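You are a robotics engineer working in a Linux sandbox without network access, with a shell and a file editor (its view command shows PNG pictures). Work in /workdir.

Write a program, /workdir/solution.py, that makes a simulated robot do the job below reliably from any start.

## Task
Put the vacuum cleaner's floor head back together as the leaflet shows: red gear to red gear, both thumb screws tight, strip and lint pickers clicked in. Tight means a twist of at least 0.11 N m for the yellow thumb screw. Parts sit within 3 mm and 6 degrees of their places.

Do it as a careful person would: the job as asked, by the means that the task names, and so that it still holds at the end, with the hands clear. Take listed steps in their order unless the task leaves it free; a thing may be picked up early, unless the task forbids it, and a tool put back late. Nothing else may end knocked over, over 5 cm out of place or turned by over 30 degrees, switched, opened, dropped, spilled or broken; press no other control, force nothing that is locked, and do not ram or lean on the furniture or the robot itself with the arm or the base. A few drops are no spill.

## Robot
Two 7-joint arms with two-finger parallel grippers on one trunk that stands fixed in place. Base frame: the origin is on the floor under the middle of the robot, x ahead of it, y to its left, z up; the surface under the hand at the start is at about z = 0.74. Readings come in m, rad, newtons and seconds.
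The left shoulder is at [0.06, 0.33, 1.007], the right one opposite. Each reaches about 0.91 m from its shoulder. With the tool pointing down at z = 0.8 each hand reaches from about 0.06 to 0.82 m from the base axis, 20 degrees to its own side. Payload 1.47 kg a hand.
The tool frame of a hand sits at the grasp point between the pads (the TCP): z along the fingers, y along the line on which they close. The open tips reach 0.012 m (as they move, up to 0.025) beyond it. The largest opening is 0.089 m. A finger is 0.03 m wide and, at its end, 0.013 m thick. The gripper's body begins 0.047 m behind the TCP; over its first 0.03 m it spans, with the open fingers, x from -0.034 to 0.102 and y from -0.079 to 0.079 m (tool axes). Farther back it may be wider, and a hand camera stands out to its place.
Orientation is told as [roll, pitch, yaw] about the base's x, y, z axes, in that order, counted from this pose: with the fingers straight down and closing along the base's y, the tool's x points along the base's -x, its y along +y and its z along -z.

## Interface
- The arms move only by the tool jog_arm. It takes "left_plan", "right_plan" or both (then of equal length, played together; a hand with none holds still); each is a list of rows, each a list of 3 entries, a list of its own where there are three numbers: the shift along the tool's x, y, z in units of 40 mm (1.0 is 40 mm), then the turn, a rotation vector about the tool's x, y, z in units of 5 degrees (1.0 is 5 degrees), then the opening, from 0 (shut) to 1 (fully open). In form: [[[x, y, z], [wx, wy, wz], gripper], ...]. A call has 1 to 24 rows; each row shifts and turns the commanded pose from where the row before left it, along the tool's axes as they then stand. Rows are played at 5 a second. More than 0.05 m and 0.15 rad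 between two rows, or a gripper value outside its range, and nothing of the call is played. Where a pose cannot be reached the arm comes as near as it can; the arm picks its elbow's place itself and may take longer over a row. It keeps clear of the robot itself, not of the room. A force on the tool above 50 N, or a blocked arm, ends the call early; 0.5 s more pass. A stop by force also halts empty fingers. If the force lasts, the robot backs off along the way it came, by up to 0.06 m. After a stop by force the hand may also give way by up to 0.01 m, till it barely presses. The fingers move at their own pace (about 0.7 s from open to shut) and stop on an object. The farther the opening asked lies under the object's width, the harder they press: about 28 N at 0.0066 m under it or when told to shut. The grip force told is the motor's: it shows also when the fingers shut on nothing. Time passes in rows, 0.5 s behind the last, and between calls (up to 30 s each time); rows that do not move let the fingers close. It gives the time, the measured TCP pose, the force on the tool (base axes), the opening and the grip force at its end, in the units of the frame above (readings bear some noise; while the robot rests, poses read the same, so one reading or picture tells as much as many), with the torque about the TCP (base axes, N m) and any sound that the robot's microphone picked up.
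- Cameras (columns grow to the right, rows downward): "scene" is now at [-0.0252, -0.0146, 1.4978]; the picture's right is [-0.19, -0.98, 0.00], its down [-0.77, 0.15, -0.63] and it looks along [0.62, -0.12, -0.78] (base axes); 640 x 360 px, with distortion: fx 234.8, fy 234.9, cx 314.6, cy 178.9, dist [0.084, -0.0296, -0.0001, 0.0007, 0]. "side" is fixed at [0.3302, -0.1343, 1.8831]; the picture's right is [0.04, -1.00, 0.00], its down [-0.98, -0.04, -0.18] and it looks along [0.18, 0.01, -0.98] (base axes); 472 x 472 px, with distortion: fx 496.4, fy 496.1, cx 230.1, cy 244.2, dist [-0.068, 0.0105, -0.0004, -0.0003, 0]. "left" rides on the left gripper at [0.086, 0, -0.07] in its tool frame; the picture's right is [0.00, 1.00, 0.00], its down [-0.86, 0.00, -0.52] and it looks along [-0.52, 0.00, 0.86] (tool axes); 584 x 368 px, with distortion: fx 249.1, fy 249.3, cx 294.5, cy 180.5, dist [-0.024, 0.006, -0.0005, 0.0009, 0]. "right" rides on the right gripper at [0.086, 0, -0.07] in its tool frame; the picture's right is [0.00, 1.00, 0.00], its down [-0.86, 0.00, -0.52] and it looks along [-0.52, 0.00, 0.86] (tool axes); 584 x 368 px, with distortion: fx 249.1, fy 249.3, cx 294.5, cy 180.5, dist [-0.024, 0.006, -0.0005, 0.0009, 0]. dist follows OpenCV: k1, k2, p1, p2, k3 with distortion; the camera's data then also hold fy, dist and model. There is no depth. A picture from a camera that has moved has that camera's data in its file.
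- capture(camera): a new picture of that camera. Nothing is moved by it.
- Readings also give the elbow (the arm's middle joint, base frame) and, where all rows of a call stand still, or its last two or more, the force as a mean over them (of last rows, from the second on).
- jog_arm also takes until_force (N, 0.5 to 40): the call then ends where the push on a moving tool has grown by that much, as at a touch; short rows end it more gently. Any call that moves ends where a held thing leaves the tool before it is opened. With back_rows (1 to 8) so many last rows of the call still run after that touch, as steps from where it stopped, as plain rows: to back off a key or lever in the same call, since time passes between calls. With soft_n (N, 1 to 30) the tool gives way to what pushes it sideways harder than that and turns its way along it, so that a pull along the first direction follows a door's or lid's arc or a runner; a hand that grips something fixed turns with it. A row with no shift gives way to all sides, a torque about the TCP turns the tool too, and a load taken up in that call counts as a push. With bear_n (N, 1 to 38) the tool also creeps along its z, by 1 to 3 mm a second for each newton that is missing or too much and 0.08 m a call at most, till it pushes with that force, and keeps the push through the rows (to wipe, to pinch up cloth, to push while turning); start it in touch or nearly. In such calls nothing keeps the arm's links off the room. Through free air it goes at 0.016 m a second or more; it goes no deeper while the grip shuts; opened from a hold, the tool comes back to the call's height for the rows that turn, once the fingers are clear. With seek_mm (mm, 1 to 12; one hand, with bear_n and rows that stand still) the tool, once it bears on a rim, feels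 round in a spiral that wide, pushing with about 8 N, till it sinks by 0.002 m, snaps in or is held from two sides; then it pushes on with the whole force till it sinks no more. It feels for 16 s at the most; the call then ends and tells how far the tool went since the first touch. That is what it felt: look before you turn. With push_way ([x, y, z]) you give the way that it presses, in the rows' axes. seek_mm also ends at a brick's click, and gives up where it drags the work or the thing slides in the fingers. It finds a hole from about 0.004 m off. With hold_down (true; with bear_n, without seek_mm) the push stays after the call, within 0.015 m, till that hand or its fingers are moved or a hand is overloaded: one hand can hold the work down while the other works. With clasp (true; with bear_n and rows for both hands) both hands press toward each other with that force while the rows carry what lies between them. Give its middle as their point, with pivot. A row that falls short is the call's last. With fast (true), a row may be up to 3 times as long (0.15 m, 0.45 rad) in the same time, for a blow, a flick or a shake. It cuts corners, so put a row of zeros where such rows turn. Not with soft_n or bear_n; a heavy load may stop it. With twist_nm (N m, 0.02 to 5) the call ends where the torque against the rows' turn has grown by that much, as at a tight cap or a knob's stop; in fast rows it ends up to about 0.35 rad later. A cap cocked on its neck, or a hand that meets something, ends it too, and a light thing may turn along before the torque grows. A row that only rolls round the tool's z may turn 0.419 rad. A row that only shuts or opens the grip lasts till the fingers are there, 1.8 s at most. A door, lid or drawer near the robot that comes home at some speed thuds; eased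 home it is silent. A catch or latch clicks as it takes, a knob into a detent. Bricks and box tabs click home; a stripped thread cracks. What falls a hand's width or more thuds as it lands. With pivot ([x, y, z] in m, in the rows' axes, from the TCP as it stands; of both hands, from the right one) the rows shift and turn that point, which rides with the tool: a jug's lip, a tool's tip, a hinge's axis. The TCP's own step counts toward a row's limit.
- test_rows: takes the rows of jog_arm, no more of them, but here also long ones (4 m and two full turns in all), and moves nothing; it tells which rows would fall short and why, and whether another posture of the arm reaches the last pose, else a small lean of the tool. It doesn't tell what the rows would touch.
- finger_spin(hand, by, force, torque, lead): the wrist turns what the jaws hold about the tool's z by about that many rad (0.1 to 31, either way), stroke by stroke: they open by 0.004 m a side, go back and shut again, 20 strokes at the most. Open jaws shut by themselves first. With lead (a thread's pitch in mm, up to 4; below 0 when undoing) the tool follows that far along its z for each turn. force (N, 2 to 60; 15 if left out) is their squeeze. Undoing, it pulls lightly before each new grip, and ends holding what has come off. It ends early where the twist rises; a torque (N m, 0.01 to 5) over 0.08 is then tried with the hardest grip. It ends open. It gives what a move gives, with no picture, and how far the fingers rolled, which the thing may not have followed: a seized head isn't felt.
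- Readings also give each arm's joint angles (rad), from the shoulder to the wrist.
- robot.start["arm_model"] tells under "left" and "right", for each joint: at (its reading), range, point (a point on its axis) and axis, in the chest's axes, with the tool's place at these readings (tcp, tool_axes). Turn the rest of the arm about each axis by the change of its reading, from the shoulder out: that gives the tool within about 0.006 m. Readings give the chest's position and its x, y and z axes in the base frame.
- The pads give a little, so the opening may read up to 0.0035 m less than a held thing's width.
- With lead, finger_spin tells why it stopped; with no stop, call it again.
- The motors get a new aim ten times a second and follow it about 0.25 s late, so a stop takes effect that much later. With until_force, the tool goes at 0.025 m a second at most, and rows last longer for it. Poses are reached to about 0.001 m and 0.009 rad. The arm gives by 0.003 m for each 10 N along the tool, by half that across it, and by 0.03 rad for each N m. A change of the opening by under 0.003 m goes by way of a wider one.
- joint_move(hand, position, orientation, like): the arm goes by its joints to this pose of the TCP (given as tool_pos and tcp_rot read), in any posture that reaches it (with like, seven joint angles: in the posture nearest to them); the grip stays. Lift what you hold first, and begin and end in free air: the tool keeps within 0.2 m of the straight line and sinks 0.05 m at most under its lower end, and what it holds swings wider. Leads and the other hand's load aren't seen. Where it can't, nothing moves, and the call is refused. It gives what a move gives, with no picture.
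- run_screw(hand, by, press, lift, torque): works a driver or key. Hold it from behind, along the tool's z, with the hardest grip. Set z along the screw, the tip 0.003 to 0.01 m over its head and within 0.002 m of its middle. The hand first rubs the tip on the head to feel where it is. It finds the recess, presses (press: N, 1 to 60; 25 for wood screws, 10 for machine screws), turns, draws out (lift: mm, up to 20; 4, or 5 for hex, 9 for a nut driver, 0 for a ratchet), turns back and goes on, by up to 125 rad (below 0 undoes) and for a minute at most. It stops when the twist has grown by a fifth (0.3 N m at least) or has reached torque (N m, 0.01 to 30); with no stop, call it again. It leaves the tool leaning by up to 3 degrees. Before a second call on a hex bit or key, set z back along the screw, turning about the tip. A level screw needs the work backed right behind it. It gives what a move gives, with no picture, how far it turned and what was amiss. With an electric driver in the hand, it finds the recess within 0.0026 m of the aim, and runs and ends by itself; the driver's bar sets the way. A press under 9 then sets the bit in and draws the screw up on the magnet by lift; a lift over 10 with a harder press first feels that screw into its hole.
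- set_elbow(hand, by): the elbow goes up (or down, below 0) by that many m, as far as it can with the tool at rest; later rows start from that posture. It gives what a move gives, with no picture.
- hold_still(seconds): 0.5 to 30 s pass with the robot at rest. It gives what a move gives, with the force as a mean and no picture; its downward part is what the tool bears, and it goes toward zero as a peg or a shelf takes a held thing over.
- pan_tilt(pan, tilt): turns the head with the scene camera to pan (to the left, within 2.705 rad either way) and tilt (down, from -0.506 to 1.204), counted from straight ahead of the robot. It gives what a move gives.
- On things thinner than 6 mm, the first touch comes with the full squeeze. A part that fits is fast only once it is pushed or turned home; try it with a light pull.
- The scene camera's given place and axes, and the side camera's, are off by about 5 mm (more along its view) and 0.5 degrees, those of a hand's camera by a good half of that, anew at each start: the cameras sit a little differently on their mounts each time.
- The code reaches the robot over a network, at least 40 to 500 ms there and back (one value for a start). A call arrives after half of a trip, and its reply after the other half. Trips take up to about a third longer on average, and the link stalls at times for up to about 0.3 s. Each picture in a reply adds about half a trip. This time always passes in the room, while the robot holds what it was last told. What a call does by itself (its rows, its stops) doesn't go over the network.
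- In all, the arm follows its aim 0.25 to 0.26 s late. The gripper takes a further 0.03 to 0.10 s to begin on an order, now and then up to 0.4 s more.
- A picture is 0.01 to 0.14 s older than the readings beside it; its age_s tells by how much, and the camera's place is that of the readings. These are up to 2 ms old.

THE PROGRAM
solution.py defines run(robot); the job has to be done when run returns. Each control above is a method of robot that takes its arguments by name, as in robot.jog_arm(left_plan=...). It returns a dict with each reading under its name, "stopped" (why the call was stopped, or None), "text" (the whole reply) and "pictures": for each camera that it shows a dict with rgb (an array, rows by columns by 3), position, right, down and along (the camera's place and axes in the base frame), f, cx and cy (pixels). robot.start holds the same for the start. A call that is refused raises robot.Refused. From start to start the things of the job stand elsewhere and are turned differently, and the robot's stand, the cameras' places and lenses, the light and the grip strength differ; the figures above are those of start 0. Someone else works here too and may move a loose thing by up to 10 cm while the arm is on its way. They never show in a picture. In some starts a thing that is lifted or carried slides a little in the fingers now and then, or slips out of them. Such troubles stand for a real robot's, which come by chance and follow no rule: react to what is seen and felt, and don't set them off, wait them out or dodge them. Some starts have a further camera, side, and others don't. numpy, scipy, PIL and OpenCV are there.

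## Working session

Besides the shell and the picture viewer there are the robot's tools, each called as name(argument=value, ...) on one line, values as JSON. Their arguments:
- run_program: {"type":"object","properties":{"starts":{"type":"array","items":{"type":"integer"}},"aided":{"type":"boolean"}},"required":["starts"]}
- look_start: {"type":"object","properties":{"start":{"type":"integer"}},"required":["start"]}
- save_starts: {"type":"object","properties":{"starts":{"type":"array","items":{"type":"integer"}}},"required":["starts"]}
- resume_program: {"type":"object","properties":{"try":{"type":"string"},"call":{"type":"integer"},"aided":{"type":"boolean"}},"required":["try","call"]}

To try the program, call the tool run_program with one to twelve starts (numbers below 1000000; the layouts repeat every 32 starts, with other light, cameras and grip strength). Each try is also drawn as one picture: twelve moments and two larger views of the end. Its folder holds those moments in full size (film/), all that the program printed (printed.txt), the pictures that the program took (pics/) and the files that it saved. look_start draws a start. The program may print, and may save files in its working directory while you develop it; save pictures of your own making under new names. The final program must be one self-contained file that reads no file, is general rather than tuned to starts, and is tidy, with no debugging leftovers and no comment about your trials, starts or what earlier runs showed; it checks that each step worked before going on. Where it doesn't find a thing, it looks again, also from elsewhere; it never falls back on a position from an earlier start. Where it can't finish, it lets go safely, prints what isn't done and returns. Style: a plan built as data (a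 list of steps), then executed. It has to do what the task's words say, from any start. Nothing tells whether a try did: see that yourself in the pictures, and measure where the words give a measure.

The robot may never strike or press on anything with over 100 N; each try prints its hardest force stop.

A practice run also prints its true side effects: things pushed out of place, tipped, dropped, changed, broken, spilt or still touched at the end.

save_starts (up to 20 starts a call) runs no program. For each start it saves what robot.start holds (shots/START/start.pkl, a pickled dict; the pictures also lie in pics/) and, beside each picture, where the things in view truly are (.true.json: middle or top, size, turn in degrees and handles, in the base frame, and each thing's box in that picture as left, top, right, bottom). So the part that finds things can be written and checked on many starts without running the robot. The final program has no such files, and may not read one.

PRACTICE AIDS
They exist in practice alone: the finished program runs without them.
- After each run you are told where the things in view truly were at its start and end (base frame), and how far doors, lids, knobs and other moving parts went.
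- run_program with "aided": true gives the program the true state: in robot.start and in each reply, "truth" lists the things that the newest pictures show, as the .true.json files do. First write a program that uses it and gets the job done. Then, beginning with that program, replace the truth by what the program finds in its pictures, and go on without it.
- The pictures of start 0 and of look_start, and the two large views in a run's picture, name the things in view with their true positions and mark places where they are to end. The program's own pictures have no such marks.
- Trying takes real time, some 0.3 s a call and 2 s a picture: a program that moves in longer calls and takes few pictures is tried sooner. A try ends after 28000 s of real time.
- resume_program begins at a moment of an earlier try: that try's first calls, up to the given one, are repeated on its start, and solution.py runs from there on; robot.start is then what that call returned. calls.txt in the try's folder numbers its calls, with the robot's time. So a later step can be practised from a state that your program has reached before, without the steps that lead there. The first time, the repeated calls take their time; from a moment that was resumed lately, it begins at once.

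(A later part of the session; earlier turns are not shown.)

```bash
cd /workdir; cat src/i_work.py
```

```text
# ------------------------------------------------------------------ handling one part

Seating = namedtuple('Seating', 'kind seats mouth let_go tops click')
TOUCH, PUSH = 4.0, 10.0   # N
HOVER = 66.0              # mm over the table at which a load waits
PROUD = 1.6               # mm that a part may seem to stand over its seat
THREAD = 6.0              # mm that a thumb screw sinks as it is turned home


def take(bench, move):
    """Picks a thing up as the Move tells."""
    arm, thing, grasp, hold = move.arm, move.thing, move.grasp, move.hold
    goal = thing.pose @ hold.tool
    note('TAKE', thing.kind.name, arm.side, 'cost %.1f lean %.0f w %.0f' % (move.cost, lean_of(goal), grasp.width), show(thing.pose))  #dev
    bench.go(arm, backed(goal, 45), hold.gap, goal)
    if not bench.confirm(thing, arm.look()):
        raise Trouble(f'the {thing.kind.name} is not where it was')
    goal = thing.pose @ hold.tool
    if not hand_fits(goal, hold.gap, bench.table, bench.bodies(thing), 0):
        raise Trouble(f'the {thing.kind.name} needs another grasp')
    arm.settle(backed(goal, 22), 0.7)
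    met = arm.move(goal, 4, until_force=TOUCH + 1) and gap(arm.pose, goal)[0] > 2.5
    if met:
        arm.shunned.append(goal)
    else:
        arm.settle(goal, 0.5)
    if met or not -min(2.5, grasp.width / 2) < arm.grip(0) - grasp.width < 1.8:
        st(arm, 'bad grip', goal)  #dev
        arm.grip(hold.gap)
        arm.move(backed(goal, 45), 10)
        bench.missed.append(Thing(thing.kind, thing.pose))
        bench.forget(thing)
        raise Trouble(f'the fingers did not get the {thing.kind.name}')
    st(arm, 'shut', goal)  #dev
    bench.things.remove(thing)
    take_over(arm, thing, grasp, goal)
    if arm.move(raised(arm.aim, 25), 8, until_force=15):
        raise Trouble(f'the {thing.kind.name} did not come up')


def take_over(arm, thing, grasp, goal):
    """Makes a thing the load of the hand that has just shut on it, about at the goal."""
    error = inverse(arm.pose) @ goal
    held = pose(error[:3, 3] * (1, 0, 1), turn_of(error) * (0, 1, 0)) @ inverse(grasp.tool)
    arm.load = Load(thing.kind, grasp.width, held, thing)
    arm.load.memorise(arm.look())


def has_load(bench, arm):
    """Whether the hand still holds its part; a part that has fallen is noted as lying below."""
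    if arm.load and arm.opening < 0.5 * arm.load.width:
        note('DROPPED', arm.load.kind.name, show(arm.pose))  #dev
        bench.last_seen[arm.load.kind.name] = apply(arm.pose @ arm.load.held, arm.load.kind.shape.centre)
        arm.load = None
    return arm.load is not None


def look_at_load(bench, arm):
    view = arm.look()
    if not has_load(bench, arm):
        raise Trouble('the part slipped out of the fingers')
    arm.load.follow(view)
    return view


def bring(bench, arm, hover, goal):
    """Brings the load to a hovering pose. A wheel travels aslant, so that it cannot roll away should it fall."""
    load = arm.load
    if load.kind is WHEEL and tilt_of(WHEEL, arm.aim @ load.held) < FALLEN and gap(arm.aim, hover)[0] > 40:
        slants = [shift(z=25) @ turn(x=side * 28) @ shift(z=-25) for side in SIDES]
        slant = min(slants, key=lambda one: max(arm.overreach(T @ one) for T in (arm.aim, hover)))
        arm.move(arm.drawn_in(raised(arm.aim @ slant, 5)))
        bench.go(arm, hover @ slant)
    bench.go(arm, hover, None, goal)


def carry(bench, arm, place, let_go, aside=0.0):
    """Carries the load to well over a place, and so far (m) beyond it.

    Returns the part's turn in that place and how far (mm) short of it to stop.
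    """
    load = arm.load
    for _ in range(4):
        choices = reachable(arm, load.kind.alike, place, inverse(load.held))
        hold = (hold_to_place(place, load.width, choices, let_go, bench.table, bench.bodies())
                or hold_to_place(raised(place, 1.5), load.width, choices, let_go, bench.table, bench.bodies(), 0))
        if hold is None:
            break
        goal = place @ hold.tool
        hover = moved(goal, (aside, 0, bench.table + HOVER * MM - load.kind.shape.lowest(place)))
        note('carry', 'lean %.0f stop %.1f' % (lean_of(goal), hold.gap))  #dev
        try:
            bring(bench, arm, hover, goal)
            return hold.tool @ load.held, hold.gap
        except Trouble:
            if not any(bad is goal for bad in arm.shunned):
                raise
    raise Trouble(f'the {load.kind.name} cannot be brought to its place as it is held')


def lower(bench, arm, goal, stop):
    """Lowers the load till it touches, or is stop mm over the goal."""
    arm.settle(level_with(goal, arm.aim), 0.4)
    st(arm, 'hover', goal)  #dev
    arm.heard = ''
    arm.move(raised(goal, stop - 1.5), 2, until_force=TOUCH)
    st(arm, 'touch', goal)  #dev
    if not has_load(bench, arm):
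        raise Trouble('the part slipped out of the fingers')


def release(bench, arm):
    """Lets go of the load and draws the hand back."""
    arm.ease()
    roomy = hand_fits(arm.pose, arm.load.width + 9, bench.table, bench.bodies(), 1.0)
    arm.grip(arm.load.width + (9 if roomy else 4.5))
    arm.load = None
    arm.move(backed(arm.aim, 45), 8)


def set_down(bench, arm, place, let_go):
    """Sets the load down loose as this Thing; unless it stands upright then, it has to be looked for."""
    load = arm.load
    alike, stop = carry(bench, arm, place.pose, let_go)
    view = look_at_load(bench, arm)
    if place.base and not bench.confirm(place.base, view, arm.hiding()):
        raise Trouble(f'the {place.base.kind.name} is not where it was')
    goal = place.pose @ alike @ inverse(load.held)
    arm.settle(level_with(goal, arm.aim), 1.0)
    arm.move(raised(goal, 14 + stop), 6, until_force=TOUCH)
    lower(bench, arm, goal, stop + 1 if stop else -2)
    if place.base and arm.pose[2, 3] - goal[2, 3] > (stop + 2) * MM:
        arm.bear(6, 1.4, seek_mm=3)
    height = (arm.pose[2, 3] - goal[2, 3]) / MM
    release(bench, arm)
    bench.things.append(Thing(place.kind, place.pose, place.base))
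    if abs(height) > 4 or tilt_of(place.kind, place.pose) > 1:
        bench.forget(bench.things[-1])


def line_up(bench, arm, seat, seating):
    """Brings the load to just over the mouth of a seat. Returns the tool's goal and how far short to stop."""
    load = arm.load
    covers = load.kind is PLATE   # it would hide the housing from right above
    for _ in range(4):
        alike, stop = carry(bench, arm, bench.housing.pose @ seat, seating.let_go, 0.08 * covers)
        planned = bench.housing.pose @ seat @ alike @ inverse(load.held)
        for spread in (9, 3):
            view = look_at_load(bench, arm)
            hidden = covers and spread == 3
            if not (hidden or bench.sight_housing(view, spread, arm.hiding()) or bench.vouched):
                raise Trouble('the housing is not where it was')
            goal = bench.housing.pose @ seat @ alike @ inverse(load.held)
            if not agree(goal, planned, 10, 4):
                break
            if spread == 3:
                return goal, stop
            if arm.move(level_with(goal, arm.aim), LADEN[0]) or arm.move(raised(goal, seating.mouth + 5), 8):
                break
    raise Trouble(f'the {load.kind.name} cannot be lined up')


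def snapped(sounds):
    """Whether a part that has made these sounds is clicked in now."""
    return sounds.rfind('snap') > sounds.rfind('pop')


def insert(bench, arm, seat, seating):
    """Puts the load into a seat, feeling for the way in where it meets a rim."""
    for reach, leeway in ((2.5, 1.0), (3.5, 1.0), (5.0, np.inf)):
        goal, stop = line_up(bench, arm, seat, seating)
        lower(bench, arm, goal, stop)

        def is_in(slack):
            return snapped(arm.heard) or arm.pose[2, 3] - goal[2, 3] < (slack + 1.3) * MM

        if not (snapped(arm.heard) if seating.click else is_in(stop)):
            arm.bear(PUSH, 1.4)
            st(arm, 'bear', goal)  #dev
        if not is_in(stop):
            arm.bear(PUSH, 1.4, seek_mm=reach)
            st(arm, 'bear', goal)  #dev
        if not has_load(bench, arm):
            raise Trouble('the part slipped out of the fingers')
        if is_in(max(stop, min(leeway, seating.let_go))):
            release(bench, arm)
            bench.things.append(Thing(seating.kind, bench.housing.pose @ seat, bench.housing))
            bench.things[-1].sounds, bench.vouched = arm.heard, False
            return bench.check_housing(arm)
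        arm.move(raised(arm.pose, seating.mouth + 8), 4)
    raise Trouble(f'the {seating.kind.name} does not go in')


def press(bench, part, point, force):
    """Presses on a point of a part's top with shut finger tips, and rubs round if that stands too high.

    Returns the arm and how high (mm) the point stands then.
    """
    finger = best_finger(bench.arms, pose(point) @ turn(z=yaw_of(part.pose)), 0 * UP, bench.table, bench.bodies(part))
    if not finger:
        return None, 0.0
    arm, goal = finger
    bench.go(arm, raised(goal, 18), 0, goal)
    arm.settle(raised(goal, 15), 1.0)
    arm.heard = ''
    if arm.move(raised(goal, -5), 2, until_force=TOUCH):
        arm.bear(force)
        if force > PUSH and arm.pose[2, 3] - goal[2, 3] > PROUD * MM:
            arm.bear(force, 1.4, seek_mm=4)
    st(arm, 'press', goal)  #dev
    height = (arm.pose[2, 3] - goal[2, 3]) / MM
    arm.move(raised(arm.pose, 35), 8)
    part.sounds += arm.heard
    return arm, height


def feel_seat(bench, part, seat, seating):
    """Presses a part home. It counts as built in if it is then level with its seat, and clicked in if it must be."""
    part.pose, heights, arm = bench.housing.pose @ seat, [0.0], None
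    for force in (PUSH, 1.8 * PUSH) if seating.tops else ():
        points = apply(part.pose, np.array(seating.tops) * MM)
        arms, heights = zip(*(press(bench, part, point, force) for point in points))
        arm = arms[-1]
        if min(heights) < -2.5 or (max(heights) < PROUD and snapped(part.sounds) == seating.click):
            break
    note('FELT', part.kind.name, _f(heights), repr(part.sounds))  #dev
    seated = max(heights) < PROUD and snapped(part.sounds) == seating.click
    if seated:
        felt = Thing(part.kind, part.pose, bench.housing)
    else:
        felt = Thing(part.kind, raised(part.pose, np.mean(heights)))
    felt.felt = True
    bench.things[bench.things.index(part)] = felt
    if min(heights) < -2.5 or max(heights) - min(heights) > 5:
        bench.forget(felt)
    if arm:
        bench.check_housing(arm)


# ------------------------------------------------------------------ parts that cannot go straight to their seats

DIRECT = 9.0   # a move that costs more than this goes by way of a stopover, if there is one


def table_places(bench, kind, near, rests, yaws, others, room):
    """Things in these rests on free spots of the table, with room (mm) round them; the nearest to a point first."""
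    places = (spot @ turn(z=yaw) @ resting(kind, rest)
              for spot in bench.free_spots(near) for yaw in yaws for rest in rests)
    return (Thing(kind, where) for where in places
            if bench.on_table(kind.shape, where) and not touches(kind.shape, where, others, room))


def resting_places(bench, kind, near, yaw, others):
    """Costs and Things for where a part can be left upright: in the free nests made for it, and on the table."""
    base_kind, nests = NESTS.get(kind.name, (None, []))
    nested = [Thing(kind, base.pose @ nest, base) for base in bench.all(base_kind) for nest in nests]
    nested = [place for place in nested if not touches(kind.shape, raised(place.pose, 2), others, -1.5)
              and all(np.linalg.norm(place.centre - other.centre) > 15 * MM for other in bench.all(kind))]
    loose = table_places(bench, kind, near, [UPRIGHT], yaw + np.arange(0, 180, 45), others, 25)
    shaky = 5.0 if kind in (WHEEL, STRIP, ROLLER) else 0.0
    return [(0.0, place) for place in nested] + [(shaky, place) for place in itertools.islice(loose, 0, 60, 3)]


def stopover(bench, part, target, let_go):
    """The best Move of a part to an upright rest from where it gets to the target, or None."""
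    others = bench.bodies(part)
    places = resting_places(bench, part.kind, (part.centre + target.centre) / 2, yaw_of(target.pose), others)
    onward = ((cost, place, best_move(bench.arms, place, [(0, target)], let_go, bench.table, others))
              for cost, place in places)
    useful = itertools.islice(((cost + 2 * move.cost, place) for cost, place, move in onward if move), 5)
    return best_move(bench.arms, part, list(useful), 0, bench.table, others)


def tumble(bench, part):
    """The Move that brings a fallen part to a free spot, as nearly upright as a hand can turn it; or None."""
    kind, others = part.kind, bench.bodies(part)
    tilt = int(tilt_of(kind, part.pose))
    for left in range(max(tilt - 95, 0) // 10 * 10, tilt + 5, 10) if tilt > FALLEN else ():
        places = table_places(bench, kind, part.centre, [turn(x=left), turn(y=left)], range(0, 360, 90), others, 55)
        nearest = [(0, place) for place in itertools.islice(places, 8)]
        move = best_move(bench.arms, part, nearest, 8, bench.table, others)
        if move:
            note('TUMBLE', tilt, left)  #dev
            return move
    return None


def ways_out(bench, part):
    """Level directions in which a part would get into the open, each with its room (mm); the likeliest first."""
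    shape, others = part.kind.shape, bench.bodies(part)
    yaws = yaw_of(part.pose) + np.array((90, -90)) if part.kind is ROLLER else range(0, 360, 15)
    ways = np.array([turn(z=yaw)[:3, 0] for yaw in yaws])
    room = np.array([next((far for far in range(4, 44, 4)
                           if touches(shape, moved(raised(part.pose, 2), way * far * MM), others, 0)), 44)
                     for way in ways])
    open_side = room @ ways + 100 * (bench.housing.centre + (0.08, 0, 0) - part.centre)
    merit = room * (1.2 + ways @ open_side / np.linalg.norm(open_side))
    for centre, travel in bench.dragged:
        if np.linalg.norm(centre - part.centre) < 6 * MM:
            merit[ways @ travel > 0.6 * np.linalg.norm(travel)] *= 0.3
    return [(ways[k], room[k]) for k in np.argsort(-merit)]


def strokes(bench, part):
    """Points of a part for a finger to bear on, each with the shift that draws the part toward the open."""
    points = apply(part.pose, part.kind.shape.edges(apply(inverse(part.pose), part.centre + (10, 7, 0)))[0])
    top = points[points[:, 2] > points[:, 2].max() - 2 * MM]
    for way, room in ways_out(bench, part)[:12]:
        if part.kind is ROLLER:   # it rolls under the finger, which therefore begins beyond its top
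            for point in apply(part.pose, patch((0, 60, -60), [0], [0])):
                yield point + (12.7 * UP - 7.4 * way) * MM, 16 * MM * way
        else:
            yield (*top.mean(axis=0)[:2], top[:, 2].max()), min(room - 3, 22) * MM * way


def drag(bench, part):
    """Draws a part that no grasp gets at toward the open, with shut finger tips on its top."""
    for point, travel in strokes(bench, part):
        finger = best_finger(bench.arms, pose(point) @ turn(z=yaw_of(bench.housing.pose)), travel, bench.table,
                             bench.bodies(part))
        if finger:
            break
    else:
        bench.forget(part)
        raise Trouble(f'no finger gets at the {part.kind.name}')
    arm, goal = finger
    note('DRAG', part.kind.name, arm.side, _f(travel * 1e3), 'lean %.0f' % lean_of(goal))  #dev
    bench.go(arm, raised(goal, 18), 0, goal)
    bench.dragged.append((part.centre, travel))
    bench.forget(part)
    arm.settle(raised(goal, 15), 1.0)
    touched = arm.move(raised(goal, -6), 2, until_force=2)
    st(arm, 'on top', goal)  #dev
    if touched:
        arm.play(arm.line(arm.aim, moved(arm.aim, travel), 1.2), bear_n=3.5, push_way=(-arm.aim[2, :3]).tolist())
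    else:
        bench.missed.append(part)
    st(arm, 'dragged', goal)  #dev
    arm.move(raised(arm.pose, 30), 5)


def hand_over(bench, strip):
    """One hand takes the strip, which lies flat, by its edges; the other takes it from there by its faces."""
    moves = []
    for grasp, arm in itertools.product(BY_THE_EDGES, bench.arms):
        choices = reachable(arm, STRIP.alike, strip.pose, grasp.tool)
        hold = hold_to_take(strip, grasp.width, choices, bench.table, bench.bodies(strip))
        if hold:
            moves.append(Move(grasp.cost + hold.cost, arm, strip, grasp, hold, None))
    if not moves:
        return drag(bench, strip)
    move = min(moves, key=lambda one: one.cost)
    giver, taker = move.arm, next(arm for arm in bench.arms if arm is not move.arm)
    take(bench, move)
    meeting = np.array([bench.housing.pose[0, 3] + 0.06, 0, bench.table + 0.09])
    leaning = pose(meeting) @ turn(x=-45 if giver.side == 'left' else 45)
    offer = min((leaning @ half @ TOOL_DOWN @ backed(np.eye(4), 25) for half in HALF_TURN),
                key=lambda goal: giver.wrist_spins(goal)[0][0])
    bench.go(giver, moved(offer, (meeting - apply(offer @ giver.load.held, STRIP.shape.centre)) * (1, 0, 0)))
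    look_at_load(bench, giver)
    offered = Thing(STRIP, giver.pose @ giver.load.held)
    beside = 88 - np.linalg.norm(apply(giver.load.held, STRIP.shape.centre)[0]) / MM
    grasp = off_centre(beside, 0, 14.5, 4, 3.7)[0]
    goal = max((offered.pose @ alike @ grasp.tool for alike in STRIP.alike),
               key=lambda T: gap(T, giver.pose)[0] - 100 * T[2, 2])
    bench.travel(taker, backed(goal, 100), 26, goal)
    if taker.move(backed(goal, 30), 10, until_force=TOUCH + 2):
        raise Trouble('the hands do not meet as planned')
    taker.settle(backed(goal, 25), 0.7)
    taker.move(goal, 4, until_force=TOUCH + 1)
    taker.settle(goal, 0.5)
    passed = abs(taker.grip(0) - grasp.width) < 2
    st(taker, 'taken over', goal)  #dev
    leaver = giver if passed else taker
    leaver.grip(30)
    leaver.move(backed(leaver.aim, 100), 10)
    if not passed:
        raise Trouble('the strip did not pass to the other hand')
    giver.load = None
    take_over(taker, offered, grasp, goal)
    return taker


def put_away(bench, arm):
    """Frees a hand after trouble: its load is set down on a free spot, or else where it came from."""
    arm.resync()
    if has_load(bench, arm):
        load, others = arm.load, bench.bodies()
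        now = arm.pose @ load.held
        places = sorted(resting_places(bench, load.kind, now[:3, 3], yaw_of(now), others), key=lambda pair: pair[0])
        for place in [place for _, place in places] + [load.origin]:
            choices = reachable(arm, load.kind.alike, place.pose, inverse(load.held))
            if hold_to_place(place.pose, load.width, choices, 0, bench.table, others):
                return set_down(bench, arm, place, 0)
        raise Trouble(f'there is no place for the {load.kind.name}')


def let_down(bench, arm):
    """The last resort to free a hand: over a free spot it sinks, as it is, till it touches, and opens."""
    arm.resync()
    if has_load(bench, arm):
        kind, now = arm.load.kind, arm.pose @ arm.load.held
        centre = apply(now, kind.shape.centre)
        places = table_places(bench, kind, centre, [UPRIGHT], [yaw_of(now)], bench.bodies(), 30)
        goals = [moved(arm.aim, (place.centre - centre) * (1, 1, 0)) for place in itertools.islice(places, 0, 30, 5)]
        any(attempt(bench.go, arm, goal) for goal in goals)
        if not arm.move(moved(arm.aim, UP * (bench.table - arm.aim[2, 3])), 4, until_force=TOUCH):
            raise Stuck(f'there is nothing below to bear the {kind.name}')
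        bench.last_seen[kind.name] = apply(arm.pose @ arm.load.held, kind.shape.centre)
        release(bench, arm)


# ------------------------------------------------------------------ the steps

def survey(bench):
    """Finds all things and learns how the cameras are mounted."""
    right, left = bench.arms
    bench.things, bench.overview = [], []
    bench.look_over(right)
    for kind in (HOUSING, LEAFLET):
        if not bench.spot(kind, bench.overview, WORK_AREA):
            bench.hunt(kind)
    bench.calibrate(right)
    bench.forget(bench.all(LEAFLET)[0])
    if not bench.spot(LEAFLET, bench.overview, WORK_AREA):
        bench.hunt(LEAFLET)
    bench.look_over(left)
    bench.calibrate(left)
    for kinds in ((PLATE, STAND, HOLDER), (ROLLER, STRIP, WHEEL, SCREW, PICKER, BLOCK)):
        for kind in [kind for kind in kinds if not bench.spot(kind, bench.overview, WORK_AREA)]:
            bench.hunt(kind, untouched=True)
    sideways = np.concatenate([apply(where, shape.points)[:, 1] for shape, where in bench.bodies()])
    bench.span = sideways.min() - 0.03, sideways.max() + 0.03


def next_move(bench, parts, targets, let_go):
    """The part and the target to go on with, and the Move that joins them (None if no single one does)."""
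    moves = {(part, target): best_move(bench.arms, part, [(0, target)], let_go, bench.table, bench.bodies(part))
             for part in parts for target in targets}

    def cost(pair):
        return moves[pair].cost if moves[pair] else 40

    pairings = [list(zip(parts, order)) for order in itertools.permutations(targets)]
    part, target = min(min(pairings, key=lambda pairs: sum(map(cost, pairs))), key=cost)
    return part, target, moves[part, target]


def advance(bench, parts, seats, seating):
    """Brings one of the loose parts into one of the free seats, or at least to where that is easier."""
    targets = {Thing(seating.kind, bench.housing.pose @ seat): seat for seat in seats}
    part, target, move = next_move(bench, parts, list(targets), seating.let_go)
    detour = stopover(bench, part, target, seating.let_go) if move is None or move.cost > DIRECT else None
    if detour:
        take(bench, detour)
        set_down(bench, detour.arm, detour.place, 0)
    elif move:
        take(bench, move)
        insert(bench, move.arm, targets[target], seating)
    elif part.kind is STRIP and tilt_of(STRIP, part.pose) > 45:
        taker = hand_over(bench, part)
        if taker:
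            insert(bench, taker, targets[target], seating)
    else:
        detour = tumble(bench, part)
        if detour:
            take(bench, detour)
            set_down(bench, detour.arm, detour.place, 8)
        else:
            drag(bench, part)


def sits_in(part, seat):
    """Whether a part is in a seat, if perhaps not at its right height."""
    return any(same_pose(part.kind, raised(seat, lift), part.pose, 2.5, 8) for lift in (-5, -2, 1, 4))


def build_in(bench, seating):
    """Fills the seats with parts of one kind."""
    kind = seating.kind
    for _ in range(16):
        bench.hunt(kind)
        seated = [(part, seat) for part in bench.all(kind) for seat in seating.seats
                  if sits_in(part, bench.housing.pose @ seat)]
        unfelt = [(part, seat) for part, seat in seated if not part.felt]
        loose = [part for part in bench.all(kind) if part.base is not bench.housing]
        if unfelt:
            feel_seat(bench, *unfelt[0], seating)
        elif loose:
            filled = [seat for part, seat in seated if part not in loose]
            advance(bench, loose, [seat for seat in seating.seats if not any(seat is one for one in filled)], seating)
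        else:
            return
    raise Trouble(f'the {kind.name} does not stay in its seat')


def screw_height(bench, arm, screw):
    """How far (mm) the view from here shows a screw above where it stood in its hole, or None if it isn't there."""
    view = arm.look()
    bench.sight_housing(view, 4)
    where, score = recognise([view], SCREW, screw.pose, (0.4, 0.4, 9, 0.5, 0.5, 0.5), bench.bodies(screw), tint=0.5)
    note('SCREW', delta(where, screw.pose, 1), '%.2f' % score)  #dev
    return (where[2, 3] - screw.pose[2, 3]) / MM if score > 0.3 else None


def turn_home(bench, screw, torque):
    """Turns a thumb screw that stands in its hole till it is down and has twice taken the twist."""
    over_head = shift(z=17.5 + tip_reach(22.4)) @ TOOL_DOWN
    options = [(cost, arm, tool) for arm in bench.arms for cost, tool in reachable(arm, ANY_YAW, screw.pose, over_head)]
    if not options:
        raise Trouble('no hand reaches a thumb screw')
    _, arm, tool = min(options, key=lambda option: option[0])
    bench.go(arm, raised(screw.pose @ tool, 25), 34, screw.pose @ tool)
    twisted = 0
    for _ in range(12):
        height = screw_height(bench, arm, screw)
        if height is None:
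            arm.move(raised(arm.aim, 35), 8)
            bench.forget(screw)
            raise Trouble('a thumb screw is not in its hole')
        down = height < 2.5 - THREAD
        if down and twisted > 1:
            arm.move(raised(arm.aim, 35), 8)
            return
        goal = tool_pose(raised(screw.pose @ over_head, max(height, -THREAD))[:3, 3], yaw_and_lean(arm.aim)[0])
        arm.move(goal, 4, until_force=TOUCH)
        arm.settle(goal, 0.3)
        way = -0.5 if twisted > 1 else 1.0
        reply = arm.call('finger_spin', hand=arm.side, by=12.6 * way, torque=torque, lead=np.sign(way))
        arm.resync()
        st(arm, 'spun', goal)  #dev
        arm.grip(34)
        twisted = twisted + 1 if way > 0 and 'twist' in (reply['stopped'] or '') else 0
    raise Trouble('a thumb screw does not get tight')


def tighten(bench, seating, torque):
    """Turns the thumb screws home with this twist (N m)."""
    build_in(bench, seating)
    for screw in bench.all(SCREW):
        if screw not in bench.tight:
            turn_home(bench, screw, torque)
            bench.tight.append(screw)
```

```bash
cd /workdir; cat src/g_plan.py; cat src/z_run.py; cat src/c_parts.py
```

```text
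# ------------------------------------------------------------------ choosing hand and grasp

Grasp = namedtuple('Grasp', 'tool width cost rock')   # tool: its pose in the part's frame
Hold = namedtuple('Hold', 'tool gap cost')            # gap: the opening to come with, or the height to let go at
Move = namedtuple('Move', 'cost arm thing grasp hold place')
LEANS = (0, 10, -10, 20, -20, 30, -30, 40)
MOST_LEAN = 50.5
FALLEN = 15.0   # degrees from upright
ROOM = ((0, 14, 4), (0.3, 14, 1.2), (1, 8, 1.2), (2.5, 6, 0.6))   # cost, spare opening, margin round the hand


def grasps(anchor, width, inset, yaws=(0, 180), leans=LEANS, slides=(0,), cost=0.0):
    """Grasps whose pads cover the anchor, inset mm from their tips, slid and leant along the pads."""
    return [Grasp(shift(*anchor) @ turn(z=yaw) @ turn(y=lean) @ shift(slide, 0, tip_reach(width) - inset) @ TOOL_DOWN,
                  width, cost + abs(lean) / 10 + abs(slide) / 8, np.eye(4))
            for yaw in yaws for lean in leans for slide in slides]


def off_centre(distance, y, z, width, inset, cost=0.0):
    """Grasps of a long part from which the camera sees its nearer end."""
    return [grasp for side, yaw in ((-1, 0), (1, 180))
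            for grasp in grasps((side * distance, y, z), width, inset, [yaw], LEANS[:5], cost=cost)]


def rocked(some, change, cost):
    """The grasps made by a hand that is off to either side by this change; its pads bring the part to themselves."""
    return [grasp._replace(cost=grasp.cost + cost, rock=rock) for grasp in some for rock in (change, inverse(change))]


def all_round(heights, width, axis, insets, cost=4.0):
    """Grasps from every side that close along one of a part's axes."""
    onto = {'x': turn(z=90), 'y': np.eye(4), 'z': turn(x=90)}[axis]
    return [grasp._replace(tool=shift(z=height) @ onto @ grasp.tool,
                           cost=cost + (insets[0] - inset) / 2 + abs(slide) / 5)
            for height, inset, slide in itertools.product(heights, insets, (0, 5, -5, 10, -10))
            for grasp in grasps((0, 0, 0), width, inset, [0], range(-170, 181, 10), [slide])]


SLIDES = (0, 3, -3, 7, -7)
GRASPS = {
    BLOCK.name: (grasps((0, 0, 25), 23.7, 4.3, slides=SLIDES) + grasps((0, 0, 26.5), 23.7, 3, slides=SLIDES, cost=1)
                 + grasps((0, 0, 24), 13.8, 5, (90, 270), slides=SLIDES, cost=2)),
    ROLLER.name: (off_centre(42, 0, 0, 29.5, 5) + off_centre(15, 0, 0, 29.5, 5, 2)
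                  + off_centre(42, 0, 0, 29.5, 2.5, 2) + off_centre(86, 0, 0, 29.5, 2.5, 6)
                  + rocked(off_centre(42, 0, 0, 29.5, 4), shift(y=1.8), 3)),
    WHEEL.name: grasps((0, 0, 9), 14.5, 3, (90,), [0]) + grasps((0, 0, 11), 14.5, 2.5, (90,), [0], cost=2),
    PLATE.name: off_centre(45, CHANNEL, 14.5, 11.5, 3.3) + off_centre(20, CHANNEL, 14.5, 11.5, 3.3, 2),
    SCREW.name: grasps((0, 0, 19.5), 22.4, 3.5, [0], slides=(0, 5, -5)),
    STRIP.name: (off_centre(25, 0, 14.5, 4, 3.7) + off_centre(0, 0, 14.5, 4, 3.7, 2)
                 + rocked(off_centre(25, 0, 14.5, 4, 3.7), turn(x=9), 3)),
    PICKER.name: (grasps((0, 0, 8), 11.8, 3.3, slides=(0, 7, -7)) + grasps((0, 0, 9), 11.8, 1, slides=SLIDES, cost=1.5)
                  + grasps((0, 0, 8), 33.6, 3.3, (90, 270), slides=SLIDES, cost=2))}
GRASPS_IF_FALLEN = {
    BLOCK.name: (all_round((22, 15, 8), 23.7, 'y', (5, 2)) + all_round((22, 15, 8), 13.8, 'x', (5, 2))
                 + all_round([15], 29.4, 'z', (4, 1), 7.0)),
    WHEEL.name: all_round([0], 39.8, 'y', (6, 3)),
    SCREW.name: all_round([19], 22.4, 'y', (4, 2)),
    PICKER.name: (all_round([6], 33.6, 'x', (3.5, 1.5)) + all_round([6], 11.8, 'y', (3.5, 1.5), 7.0)
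                  + all_round([7.2], 13.6, 'z', (3.5, 1.5), 7.0))}
BY_THE_EDGES = [Grasp(shift(-distance, 0, 8.8) @ turn(x=90) @ shift(z=tip_reach(17.6) - inset) @ TOOL_DOWN,
                      17.6, (5 - inset) / 2 + abs(distance - 60) / 20, np.eye(4))
                for distance in (60, 75, 45, 30) for inset in (3.5, 0.3)]   # of a strip that lies flat
FINGER_TIPS = (grasps((0, 0, 0), 0, 0, [0], [0], (0, 7, -7, 12, -12))
               + [tip for side in SIDES for tip in grasps((0, 0, 0), 0, 0, [0], side * np.array((15, 25, 35, 45)),
                                                          (-side * 14, -side * 18), cost=2)])


def lean_of(tool):
    return np.degrees(np.arccos(np.clip(-tool[2, 2], -1, 1)))


def hand_fits(tool, opening, table, others, margin):
    hand = hand_shape(round(opening))
    return hand.lowest(tool) > table + 1.5 * MM and not touches(hand, tool, others, margin)


def reachable(arm, alikes, where, tool):
    """The like tool poses in a part's frame that the arm reaches, with their costs, cheapest first."""
    found = []
    for alike in alikes:
        goal = where @ alike @ tool
        lean = lean_of(goal)
        if lean <= MOST_LEAN:
            spare = -max(arm.overreach(goal), arm.overreach(raised(goal, 25))) / MM
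            wrist = np.linalg.norm((backed(goal, WRIST_BEHIND / MM)[:3, 3] - arm.shoulder)[:2]) / MM
            if spare > 3 and wrist > 180 and not any(agree(goal, bad, 15, 8) for bad in arm.shunned):
                found.append((lean / 10 + max(25 - spare, 0) / 8 + max(340 - wrist, 0) / 40
                              + arm.wrist_spins(goal)[0][0] / 400, alike @ tool))
    return sorted(found, key=lambda pair: pair[0])[:24]


def hold_to_take(thing, width, choices, table, others):
    """The best Hold among the choices that takes the thing, or None."""
    best = None
    for cost, tool in choices:
        goal = thing.pose @ tool
        for extra, spare, margin in ROOM:
            if ((best is None or cost + extra < best.cost) and hand_fits(goal, width + spare, table, others, margin)
                    and hand_fits(goal, width + 1, table, others, 0)
                    and not touches(hand_shape(round(width + spare)), goal, [thing.body], 0)):
                best = Hold(tool, width + spare, cost + extra)
    return best


def hold_to_place(place, width, choices, let_go, table, others, margin=1.0):
    """The best Hold among the choices that brings a part to within let_go mm of a place, or None."""
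    best = None
    for cost, tool in choices:
        for stop in np.linspace(0, let_go, 3 if let_go else 1):
            if (best is None or cost + stop / 8 < best.cost) and hand_fits(
                    raised(place @ tool, stop), width + 2, table, others, margin):
                best = Hold(tool, stop, cost + stop / 8)
    return best


def best_move(arms, thing, places, let_go, table, others):
    """The cheapest Move that brings the thing in one go to one of the places (costs and Things), or None."""
    kind, best = thing.kind, Move(np.inf, *[None] * 5)
    further = GRASPS_IF_FALLEN.get(kind.name, []) if tilt_of(kind, thing.pose) > FALLEN else []
    for grasp, arm in itertools.product(sorted(GRASPS[kind.name] + further, key=lambda g: g.cost), arms):
        if best.cost < grasp.cost:
            break
        starts = reachable(arm, kind.alike, thing.pose, grasp.rock @ grasp.tool)
        taking = functools.lru_cache(lambda: hold_to_take(thing, grasp.width, starts, table, others))
        for extra, place in places if starts else ():
            ends = reachable(arm, kind.alike, place.pose, grasp.tool)
            if not ends or best.cost < extra + grasp.cost + starts[0][0] + ends[0][0]:
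                continue
            if not taking():
                break
            putting = hold_to_place(place.pose, grasp.width, ends, let_go, table, others)
            if putting and extra + grasp.cost + taking().cost + putting.cost < best.cost:
                best = Move(extra + grasp.cost + taking().cost + putting.cost, arm, thing, grasp, taking(), place)
    return best if best.arm else None


def best_finger(arms, point, travel, table, others):
    """The hand and tool pose whose shut tips rest on a point (a level pose) and can travel on from there, or None."""
    options = [(tip.cost + cost + gap(arm.aim, point)[0] / 300, arm, point @ tool)
               for tip in FINGER_TIPS for arm in arms for cost, tool in reachable(arm, ANY_YAW, point, tip.tool)]
    for _, arm, goal in sorted(options, key=lambda option: option[0]):
        if all(hand_fits(moved(goal, share * travel), 0, table, others, 1.5) for share in (0, 0.5, 1)):
            return arm, goal
    return None


# ------------------------------------------------------------------ the plan

def pair(x, y, z):
    return [shift(side * x, y, z) for side in SIDES]


ON_PLATE = 27.0 + DECK
BLOCKS_IN = Seating(BLOCK, pair(*SOCKET, FLOOR), 11.2, 7, [(0, 0, 29.7)], False)
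ROLLER_IN = Seating(ROLLER, [shift(0, SOCKET[1], 28.5)], 10.4, 4, [(-75, 0, 14.7), (75, 0, 14.7)], False)
WHEELS_IN = Seating(WHEEL, pair(*FORKS, 30.2), 14.8, 3, [(0, 0, 19.9)], False)
PLATE_ON = Seating(PLATE, [shift(z=27)], 15.0, 3, [(-88, CHANNEL, 17.7), (88, CHANNEL, 17.7)], False)
SCREWS_IN = Seating(SCREW, pair(*BOSS, ON_PLATE - 9), 9.0, 4, [], False)
STRIP_IN = Seating(STRIP, [shift(0, CHANNEL, ON_PLATE)], 7.7, 0, [(-60, 0, 17.6), (60, 0, 17.6)], True)
PICKERS_IN = Seating(PICKER, pair(*POCKET, ON_PLATE), 3.0, 0, [(0, 0, 14)], True)
PLAN = [   # what, how, and with which figures, in the leaflet's order
    ('find the parts', survey, []),
    ('bearing blocks into their sockets', build_in, [BLOCKS_IN]),
    ('roller into the blocks, red gear to red gear', build_in, [ROLLER_IN]),
    ('wheels into their forks', build_in, [WHEELS_IN]),
    ('sole plate onto the housing', build_in, [PLATE_ON]),
    ('thumb screws in and tight', tighten, [SCREWS_IN, 0.17]),
    ('strip clicked into its channel', build_in, [STRIP_IN]),
    ('lint pickers clicked into their pockets', build_in, [PICKERS_IN])]


def recover(bench):
    """After trouble the hands are freed, and the housing is found again."""
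    for arm in bench.arms:
        if not any(attempt(put_away, bench, arm) for _ in range(2)):
            let_down(bench, arm)
    bench.vouched = bool(bench.all(HOUSING)) and bench.find_housing()


def carry_out(bench, action, figures):
    """Whether a step got done, at the first attempt or a later one."""
    try:
        for _ in range(10):
            if attempt(action, bench, *figures):
                return True
            recover(bench)
    except Stuck as reason:
        print(f'  {reason}')
    return False


def run(robot):
    bench = Bench(robot)
    dev_start(bench)  #dev
    for number, (title, action, figures) in enumerate(PLAN):
        print(f'Step {number + 1}: {title}')
        if not carry_out(bench, action, figures):
            print('Not done:', '; '.join(step[0] for step in PLAN[number:]))
            break
    else:
        print('The floor head is together.')
    for arm in bench.arms:
        attempt(bench.park, arm)
    dev_end(bench)  #dev


# ------------------------------------------------------------------ the things (mm, own frames)

SIDES = (-1, 1)
SOCKET, FORKS, BOSS, POCKET = (117.0, -36.5), (55.0, 41.45), (111.0, 41.45), (21.4, 41.45)
RIM, FLOOR, DECK, CHANNEL = 34.0, 4.5, 10.0, 2.4


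def wheel_forks(x, y, z, seat):
    return [solid for s in SIDES for solid in fork((x + s * 8.7, x + s * 13.6), y, 7.9, 3.65, z, seat)]


def housing_shape():
    solids = [box((-135, 135), (-70.1, 70.1), (0, FLOOR)),
              *tray((-131.75, 131.75), (-66.85, 66.85), (FLOOR, RIM), 3.25),
              box((-131.75, 89.8), (-2.45, 0.45), (FLOOR, RIM)), rod(0, (-10, 21), 10, (94, 104)),
              box((92, 126), (5, 26), (FLOOR, 28), False), rod(1, (0, 18), 16, (70.1, 130)),
              box((-133, 133), (-74, -70.1), (4, 20), False)]
    for s in SIDES:
        x, y = s * SOCKET[0], SOCKET[1]
        solids += tray((x - 7.4, x + 7.4), (y - 12.4, y + 12.4), (FLOOR, 15.7), 2.95)
        solids += [rod(2, (s * BOSS[0], BOSS[1]), 8.1, (FLOOR, RIM)), ring(2, (s * BOSS[0], BOSS[1]), 3.0, RIM)]
        solids += wheel_forks(s * FORKS[0], FORKS[1], (FLOOR, RIM), 27.2)
    return Shape(solids, 3.0)


def plate_shape():
    z = (7.2, DECK)
    solids = [box((-135, 135), y, z) for y in ((-70.3, -58.4), (-14.6, 19.6), (63.35, 70.3))]
    solids += [box(x, (-58.4, -14.6), z) for x in ((-135, -105.3), (107.3, 135))]
    solids += [box(x, (19.6, 63.35), z) for x in ((-135, -65), (-45.1, 45.1), (65, 135))]
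    solids += tray((-100.6, 100.6), (CHANNEL - 2.7, CHANNEL + 2.7), (DECK, 17.7), 3.0)
    for s in SIDES:
        x, y = s * POCKET[0], POCKET[1]
        solids += tray((x - 17.7, x + 17.7), (y - 6.75, y + 6.75), (DECK, 13), 1.4)
        solids += [ring(2, (s * BOSS[0], BOSS[1]), 3.7, DECK), box((s * 135, s * 138.4), (-24, 24), (0, DECK))]
        solids += [box((s * 86, s * 116), (t * 70.3, t * 73.2), (0, 8.5)) for t in SIDES]
    return Shape(solids, 3.0)


def stand_shape():
    solids = [box((-139.5, 139.5), (-44.5, 44.5), (0, 5))]
    for s in SIDES:
        solids += fork((s * 111, s * 119), 22.2, 9, 4.6, (5, 33), 26)
        solids += [box((s * 62, s * 78), (-29.6 + t * 2.6, -29.6 + t * 5.6), (5, 11.5), False) for t in SIDES]
    return Shape(solids, 3.0)


def holder_shape():
    solids = [box((-69.5, 69.5), (-51.6, 51.6), (0, 4.7))]
    for s in SIDES:
        solids += [rod(2, (s * 35, -33.7), 7.9, (4.7, 21)), ring(2, (s * 35, -33.7), 3.3, 21)]
        solids += wheel_forks(s * 35, 24, (4.7, 31), 25)
    return Shape(solids, 2.5)


def leaflet_shape():
    drawn = [((-201, 201), (10, 186)), ((-201, 0), (10, 98)), ((0, 100), (98, 186)), ((100, 201), (98, 186)),
             ((-201, -100), (98, 186)), ((56, 148), (14, 63)), ((66, 138), (17, 32))]
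    return Shape([box((-211, 211), (2.5, 300), (-0.2, 0)), box((-210, 210), (3, 299), (-3, -0.2), False),
                  box((-210, 210), (90, 299), (-170, -3), False),
                  *(box(x, y, (0.1, 0.1))._replace(filled=False) for x, y in drawn)], 8.0)


Kind = namedtuple('Kind', 'name count shape paint alike rests')
HALF_TURN = (np.eye(4), turn(z=180))
ROLLED = tuple(turn(x=angle) for angle in range(0, 360, 10))
ANY_YAW = tuple(turn(z=angle) for angle in range(0, 360, 15))
UPRIGHT = np.eye(4)


def patch(x, y, z):
    """All points (m) with these coordinates (mm)."""
    return np.array(list(itertools.product(x, y, z)), float) * MM


HOUSING = Kind('housing', 1, housing_shape(),
               [('blue', patch((-120, -60, 0, 60), (-60, -30, 20, 60), [14])), ('dark', patch([0], (90, 115), [18]))],
               [UPRIGHT], [UPRIGHT])
STAND = Kind('roller stand', 1, stand_shape(),
             [('mint', patch((-130, -60, 0, 60, 130), (-40, -10), [4]))], [UPRIGHT], [UPRIGHT])
HOLDER = Kind('wheel holder', 1, holder_shape(),
              [('mint', patch((-60, 0, 60), (-42, 0, 42), [4]))], [UPRIGHT], [UPRIGHT])
LEAFLET = Kind('leaflet', 1, leaflet_shape(),
               [('ink', np.vstack([patch((75, 100, 125), [25], [0]), patch([101], [74], [0]),
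                                   np.array([(-135, 54, 0), (-110, 45, 0), (-85, 36, 0), (-86, 85, 0)]) * MM])),
                ('blank', np.vstack([patch((-172, -30, 42, 162), (25, 65), [0]), patch((75, 125), [76], [0]),
                                     np.array([(-140, 22, 0), (-110, 14, 0), (-58, 85, 0)]) * MM]))],
               [UPRIGHT], [turn(x=62)])
BLOCK = Kind('bearing block', 2, Shape(fork((-6.9, 6.9), 0, 11.85, 4.65, (0.3, 29.7), 19.9), 1.0),
             [('white', np.vstack([patch((-3, 3), (-8.2, 8.2), (0.3, 29.7)), patch((-6.9, 6.9), (-8, 0, 8), (4, 14)),
                                  patch([0], (-11.85, 11.85), (5, 15, 25))]))], HALF_TURN, [UPRIGHT])
ROLLER = Kind('brush roller', 1,
              Shape([rod(0, (0, 0), 14.7, (-103.9, 92.5)), rod(0, (0, 0), 14.8, (94, 103.9)),
                     rod(0, (0, 0), 4.8, (-108.9, 108.9)), rod(0, (0, 0), 3.9, (-121.8, -108.9)),
                     rod(0, (0, 0), 3.0, (108.9, 121.8))], 2.0),
              [('dark', patch(range(-90, 80, 20), [0], [0])), ('red', patch([99], (-10, 0, 10), (0, 10)))],
              ROLLED, [UPRIGHT])
WHEEL = Kind('wheel', 2,
             Shape([rod(0, (0, 0), 19.9, (-5.1, 5.1)), rod(0, (0, 0), 10.9, (-7.05, 7.05)),
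                    rod(0, (0, 0), 2.9, (-13.2, 13.2))], 1.5),
             [('grey', patch([0], (-12, 0, 12), [15]))], [a @ b for a in HALF_TURN for b in ROLLED], [UPRIGHT])
PLATE = Kind('sole plate', 1, plate_shape(),
             [('grey', patch((-122, -85, 85, 122), (-64, 16, 62), [9]))], [UPRIGHT], [UPRIGHT])
SCREW = Kind('thumb screw', 2, Shape([rod(2, (0, 0), 11.2, (14, 23.8)), rod(2, (0, 0), 2.8, (0.4, 14))], 1.0),
             [('yellow', patch((-5, 5), (-5, 5), [21]))], ANY_YAW, [UPRIGHT])
STRIP = Kind('rubber strip', 1, Shape([box((-99.8, 99.8), (-1.95, 1.95), (0, 17.6))], 2.0),
             [('dark', patch(range(-90, 91, 20), [0], [13]))],
             [a @ b for a in HALF_TURN for b in (UPRIGHT, shift(z=17.6) @ turn(x=180))], [UPRIGHT])
PICKER = Kind('lint picker', 2,
              Shape([box((-16.8, 16.8), (-5.75, 5.75), (0.4, 10)), box((-16.2, 16.2), (-5, 5), (10, 14))], 1.0),
              [('red', patch((-11, 0, 11), [0], (5, 9)))], HALF_TURN, [UPRIGHT])

PARTS = {kind.name: kind for kind in (BLOCK, ROLLER, WHEEL, PLATE, SCREW, STRIP, PICKER)}
NESTS = {   # places on the stands that are made for a kind of part
    ROLLER.name: (STAND, [shift(0, 22.2, 30) @ half for half in HALF_TURN]),
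    STRIP.name: (STAND, [shift(0, -29.6, 5)]),
    WHEEL.name: (HOLDER, [shift(s * 35, 24, 28) for s in SIDES]),
    SCREW.name: (HOLDER, [shift(s * 35, -33.7, 6) for s in SIDES])}
```

```bash
cd /workdir; cat tools/log.sh; tools/log.sh 025_62 | grep -nE "Step|TROUBLE|Trouble|trouble|TAKE|TUMBLE|DRAG|DROPPED|carry" | sed -n '1,400p' | cut -c1-170 | awk 'f||/Step 6|Step 7|screw/{f=1;print}' | head -70
```

```text
#!/bin/bash
# log.sh run_start [from_t] [to_t]
awk -v a=${2:-0} -v b=${3:-99999} '$1>=a && $1<=b' /workdir/runs/${1/_/_start}/log.txt | grep -v ' settle ' | cut -c1-${W:-170} | sed -E 's/^ +//; s/ +/ /g; s/-0\.0/0/g; s/0\.0([] ])/0\1/g; s/ j [-0-9 ]+$//' | awk '/look #/{printf "%s%s ",$3,substr($4,1,1); next}{print}'
121:544.1 ===== Step 6: thumb screws in and tight
122:544.1 TAKE thumb screw right cost 0 lean 0 w 22 [372.9 145.5 740][0 0 0]
126:562.2 carry lean 0 stop 0.0
135:585.6 TAKE thumb screw left cost 0.2 lean 0 w 22 [327.4 -151.7 740][0 0 0]
141:644.1 TUMBLE 179 130
142:644.1 TAKE thumb screw right cost 10.6 lean 0 w 22 [328.0 -61.1 763.8][146.7 -104.3 0]
146:692.4 carry lean 50 stop 4.0
152:750 TUMBLE 179 130
153:750 TAKE thumb screw right cost 10.6 lean 0 w 22 [423.0 -443.6 763.8][-9.6 -179.7 0]
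157:796.4 carry lean 50 stop 4.0
165:857.3 TUMBLE 179 130
166:857.3 TAKE thumb screw right cost 10.6 lean 0 w 22 [422.6 -466.5 763.8][51.6 -172.5 0]
170:903.6 carry lean 50 stop 4.0
178:963.4 TUMBLE 179 130
179:963.4 TAKE thumb screw right cost 10.6 lean 0 w 22 [424.3 -507.4 763.8][-29.3 -177.6 0]
183:1012.0 carry lean 50 stop 4.0
191:1069.8 TUMBLE 179 130
192:1069.8 TAKE thumb screw right cost 10.6 lean 0 w 22 [423.5 -533.6 763.8][103.3 -147.4 0]
196:1115.5 carry lean 50 stop 4.0
202:1171.4 TUMBLE 179 130
203:1171.4 TAKE thumb screw right cost 10.6 lean 0 w 22 [418.1 -563.3 763.8][-165.4 -71.0 0]
207:1217.5 carry lean 50 stop 4.0
215:1279.9 TUMBLE 179 130
216:1279.9 TAKE thumb screw right cost 10.6 lean 0 w 22 [420.7 -593.0 763.8][24.5 -178.3 0]
220:1327.5 carry lean 50 stop 4.0
226:1385.1 TUMBLE 179 130
227:1385.1 TAKE thumb screw right cost 10.6 lean 0 w 22 [398.4 -593.2 763.8][-100.4 -149.4 0]
231:1431.1 carry lean 50 stop 4.0
234:1431.1 carry lean 50 stop 8.0
237:1431.1 carry lean 50 stop 8.0
240:1431.1 carry lean 50 stop 8.0
244:1431.1 carry lean 0 stop 0.0
251:1493.6 TUMBLE 179 130
252:1493.6 TAKE thumb screw right cost 10.6 lean 0 w 22 [398.1 -592.5 763.8][13.5 -179.5 0]
256:1543.2 carry lean 50 stop 4.0
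262:1601.9 TUMBLE 179 130
263:1601.9 TAKE thumb screw right cost 10.6 lean 0 w 22 [425.8 -621.6 763.8][51.1 -172.6 0]
267:1648.4 carry lean 50 stop 4.0
273:1702.7 TUMBLE 179 130
274:1702.7 TAKE thumb screw right cost 10.6 lean 0 w 22 [395.5 -620.8 763.8][75.0 -163.6 0]
278:1744.0 carry lean 50 stop 4.0
281:1744.0 carry lean 50 stop 8.0
284:1744.0 carry lean 50 stop 8.0
287:1744.0 carry lean 50 stop 8.0
291:1744.0 carry lean 0 stop 0.0
298:1808.4 TUMBLE 179 130
299:1808.4 TAKE thumb screw right cost 10.6 lean 0 w 22 [395.0 -620.6 763.8][77.0 -162.7 0]
303:1855.0 carry lean 50 stop 4.0
309:1912.1 TUMBLE 179 130
310:1912.1 TAKE thumb screw right cost 10.6 lean 0 w 22 [422.5 -646.2 763.8][118.8 -135.2 0]
314:1949.1 carry lean 50 stop 4.0
320:2007.4 TUMBLE 179 130
321:2007.4 TAKE thumb screw right cost 10.6 lean 0 w 22 [397.7 -655.9 763.8][-14.1 -179.4 0]
325:2051.9 carry lean 50 stop 4.0
328:2051.9 carry lean 50 stop 8.0
331:2051.9 carry lean 50 stop 8.0
335:2051.9 carry lean 0 stop 0.0
342:2112.8 TUMBLE 179 130
343:2112.8 TAKE thumb screw right cost 10.6 lean 0 w 22 [397.8 -655.7 763.8][130.8 -123.7 0]
347:2156.1 carry lean 50 stop 4.0
353:2213.0 TUMBLE 179 130
354:2213.0 TAKE thumb screw right cost 10.6 lean 0 w 22 [422.5 -676.2 763.8][87.6 -157.3 0]
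358:2252.3 carry lean 50 stop 4.0
364:2305.4 TUMBLE 179 130
365:2305.4 TAKE thumb screw right cost 10.6 lean 0 w 22 [399.4 -684.0 763.8][54.3 -171.6 0]
369:2347.3 carry lean 50 stop 4.0
375:2399.3 TUMBLE 179 130
376:2399.3 TAKE thumb screw right cost 10.6 lean 0 w 22 [395.0 -684.7 763.8][-11.2 -179.6 0]
380:2444.0 carry lean 50 stop 4.0
386:2498.0 TUMBLE 179 130
```

```bash
cd /workdir; tools/log.sh 025_62 580 800 | cut -c1-190; echo ------; tools/log.sh 025_71 | grep -E "Step|TAKE|TUMBLE|DRAG|DROPPED|not |cannot" | sed -n '/Step 6/,$p' | head -24 | cut -c1-150
```

```text
581.2 touch [-0.7 -0.4 0.6][0.2 -0.2 -0.1] F [-0.1 -0.3 1.3] w 21.8 STOP
#52r 585.6 housing [0.1 0.3 0][0 0 -0.2] 0.72
585.6 FELT thumb screw [0] ''
585.6 TAKE thumb screw left cost 0.2 lean 0 w 22 [327.4 -151.7 740][0 0 0]
#53l 603.7 confirm thumb screw [0.3 0.1 0][0 0 0] 0.03 (wide 0.06)
603.7 PRINT the thumb screw is not where it was
#54r 617.9 housing [0.1 -0.4 0][0 0 0] 0.80
#55r #56r #57r #58r 644.1 inspect thumb screw [326.4 -62.1 752.0][0 0 0]
644.1 admit thumb screw [328.0 -61.1 763.8][146.7 -104.3 0] 0.78
644.1 TUMBLE 179 130
644.1 TAKE thumb screw right cost 10.6 lean 0 w 22 [328.0 -61.1 763.8][146.7 -104.3 0]
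#59r 679.9 confirm thumb screw [-0.7 0.3 0][0 0 0] 0.75 (wide 0.75)
689.0 shut [-0.3 -0.7 0.9][0.3 -0.4 0] F [0 -0.2 0.2] w 21.7 
#60r 690.2 memorise [0.3 0.2 -1.2][0.1 2.4 0]
692.4 carry lean 50 stop 4.0
#61r 703.2 follow [-1.3 0 1.7][-0.1 -2.3 0] score 0.69 gain 07 of 0.50
708.3 hover [-0.2 -0.3 17.9][0 0.1 0] F [0.5 -0.4 0.2] w 21.7 
710.5 touch [-0.2 -0.6 3.4][0 0.1 0] F [-0.9 0.4 0.2] w 21.7 
#62r #63r #64r #65r 750 inspect thumb screw [423.1 -444.2 752.0][0 0 0]
750 admit thumb screw [423.0 -443.6 763.8][-9.6 -179.7 0] 0.74
750 TUMBLE 179 130
750 TAKE thumb screw right cost 10.6 lean 0 w 22 [423.0 -443.6 763.8][-9.6 -179.7 0]
#66r 784.9 confirm thumb screw [-0.1 0.6 0][0 0 0] 0.81 (wide 0.81)
792.9 shut [0.2 -0.1 -0.1][0 0.3 -0.1] F [-0.1 0.1 -0.3] w 21.9 
#67r 794.1 memorise [-0.5 0.2 -0.1][0 0.4 0]
796.4 carry lean 50 stop 4.0
------
655.8 ===== Step 6: thumb screws in and tight
655.8 TAKE thumb screw right cost 0 lean 0 w 22 [457.0 91.1 740][0 0 0]
695.9 TAKE thumb screw left cost 0 lean 0 w 22 [424.4 317.1 740][0 0 0]
704.7 PRINT the thumb screw is not where it was
744.6 TUMBLE 179 130
744.6 TAKE thumb screw right cost 10.6 lean 0 w 22 [356.7 250.2 763.8][-149.6 -100.1 0]
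866.0 TUMBLE 179 130
866.0 TAKE thumb screw left cost 10.5 lean 0 w 22 [420.9 273.4 763.8][-77.1 -162.6 0]
971.4 TUMBLE 179 130
971.4 TAKE thumb screw left cost 10.5 lean 0 w 22 [424.6 297.6 763.8][165.4 -71.0 0]
1079.4 TUMBLE 179 130
1079.4 TAKE thumb screw left cost 11.0 lean 0 w 22 [427.2 334.8 763.8][-17.4 -179.2 0]
1176.1 TUMBLE 179 130
1176.1 TAKE thumb screw left cost 10.5 lean 0 w 22 [424.3 310 763.8][151.2 -97.6 0]
1278.6 TUMBLE 179 130
1278.6 TAKE thumb screw left cost 10.7 lean 0 w 22 [423.4 331.9 763.8][153.3 -94.4 0]
1327.3 PRINT the thumb screw cannot be brought to its place as it is held
1394.0 TUMBLE 179 130
1394.0 TAKE thumb screw left cost 11.0 lean 0 w 22 [423.2 331.3 763.8][180 -1.5 0]
1495.5 TUMBLE 179 130
1495.5 TAKE thumb screw left cost 10.5 lean 0 w 22 [424.5 311.5 763.8][-28.9 -177.7 0]
1596.0 TUMBLE 179 130
1596.0 TAKE thumb screw left cost 11.0 lean 0 w 22 [420.8 332.8 763.8][153.1 -94.7 0]
1695.7 TUMBLE 179 130
```

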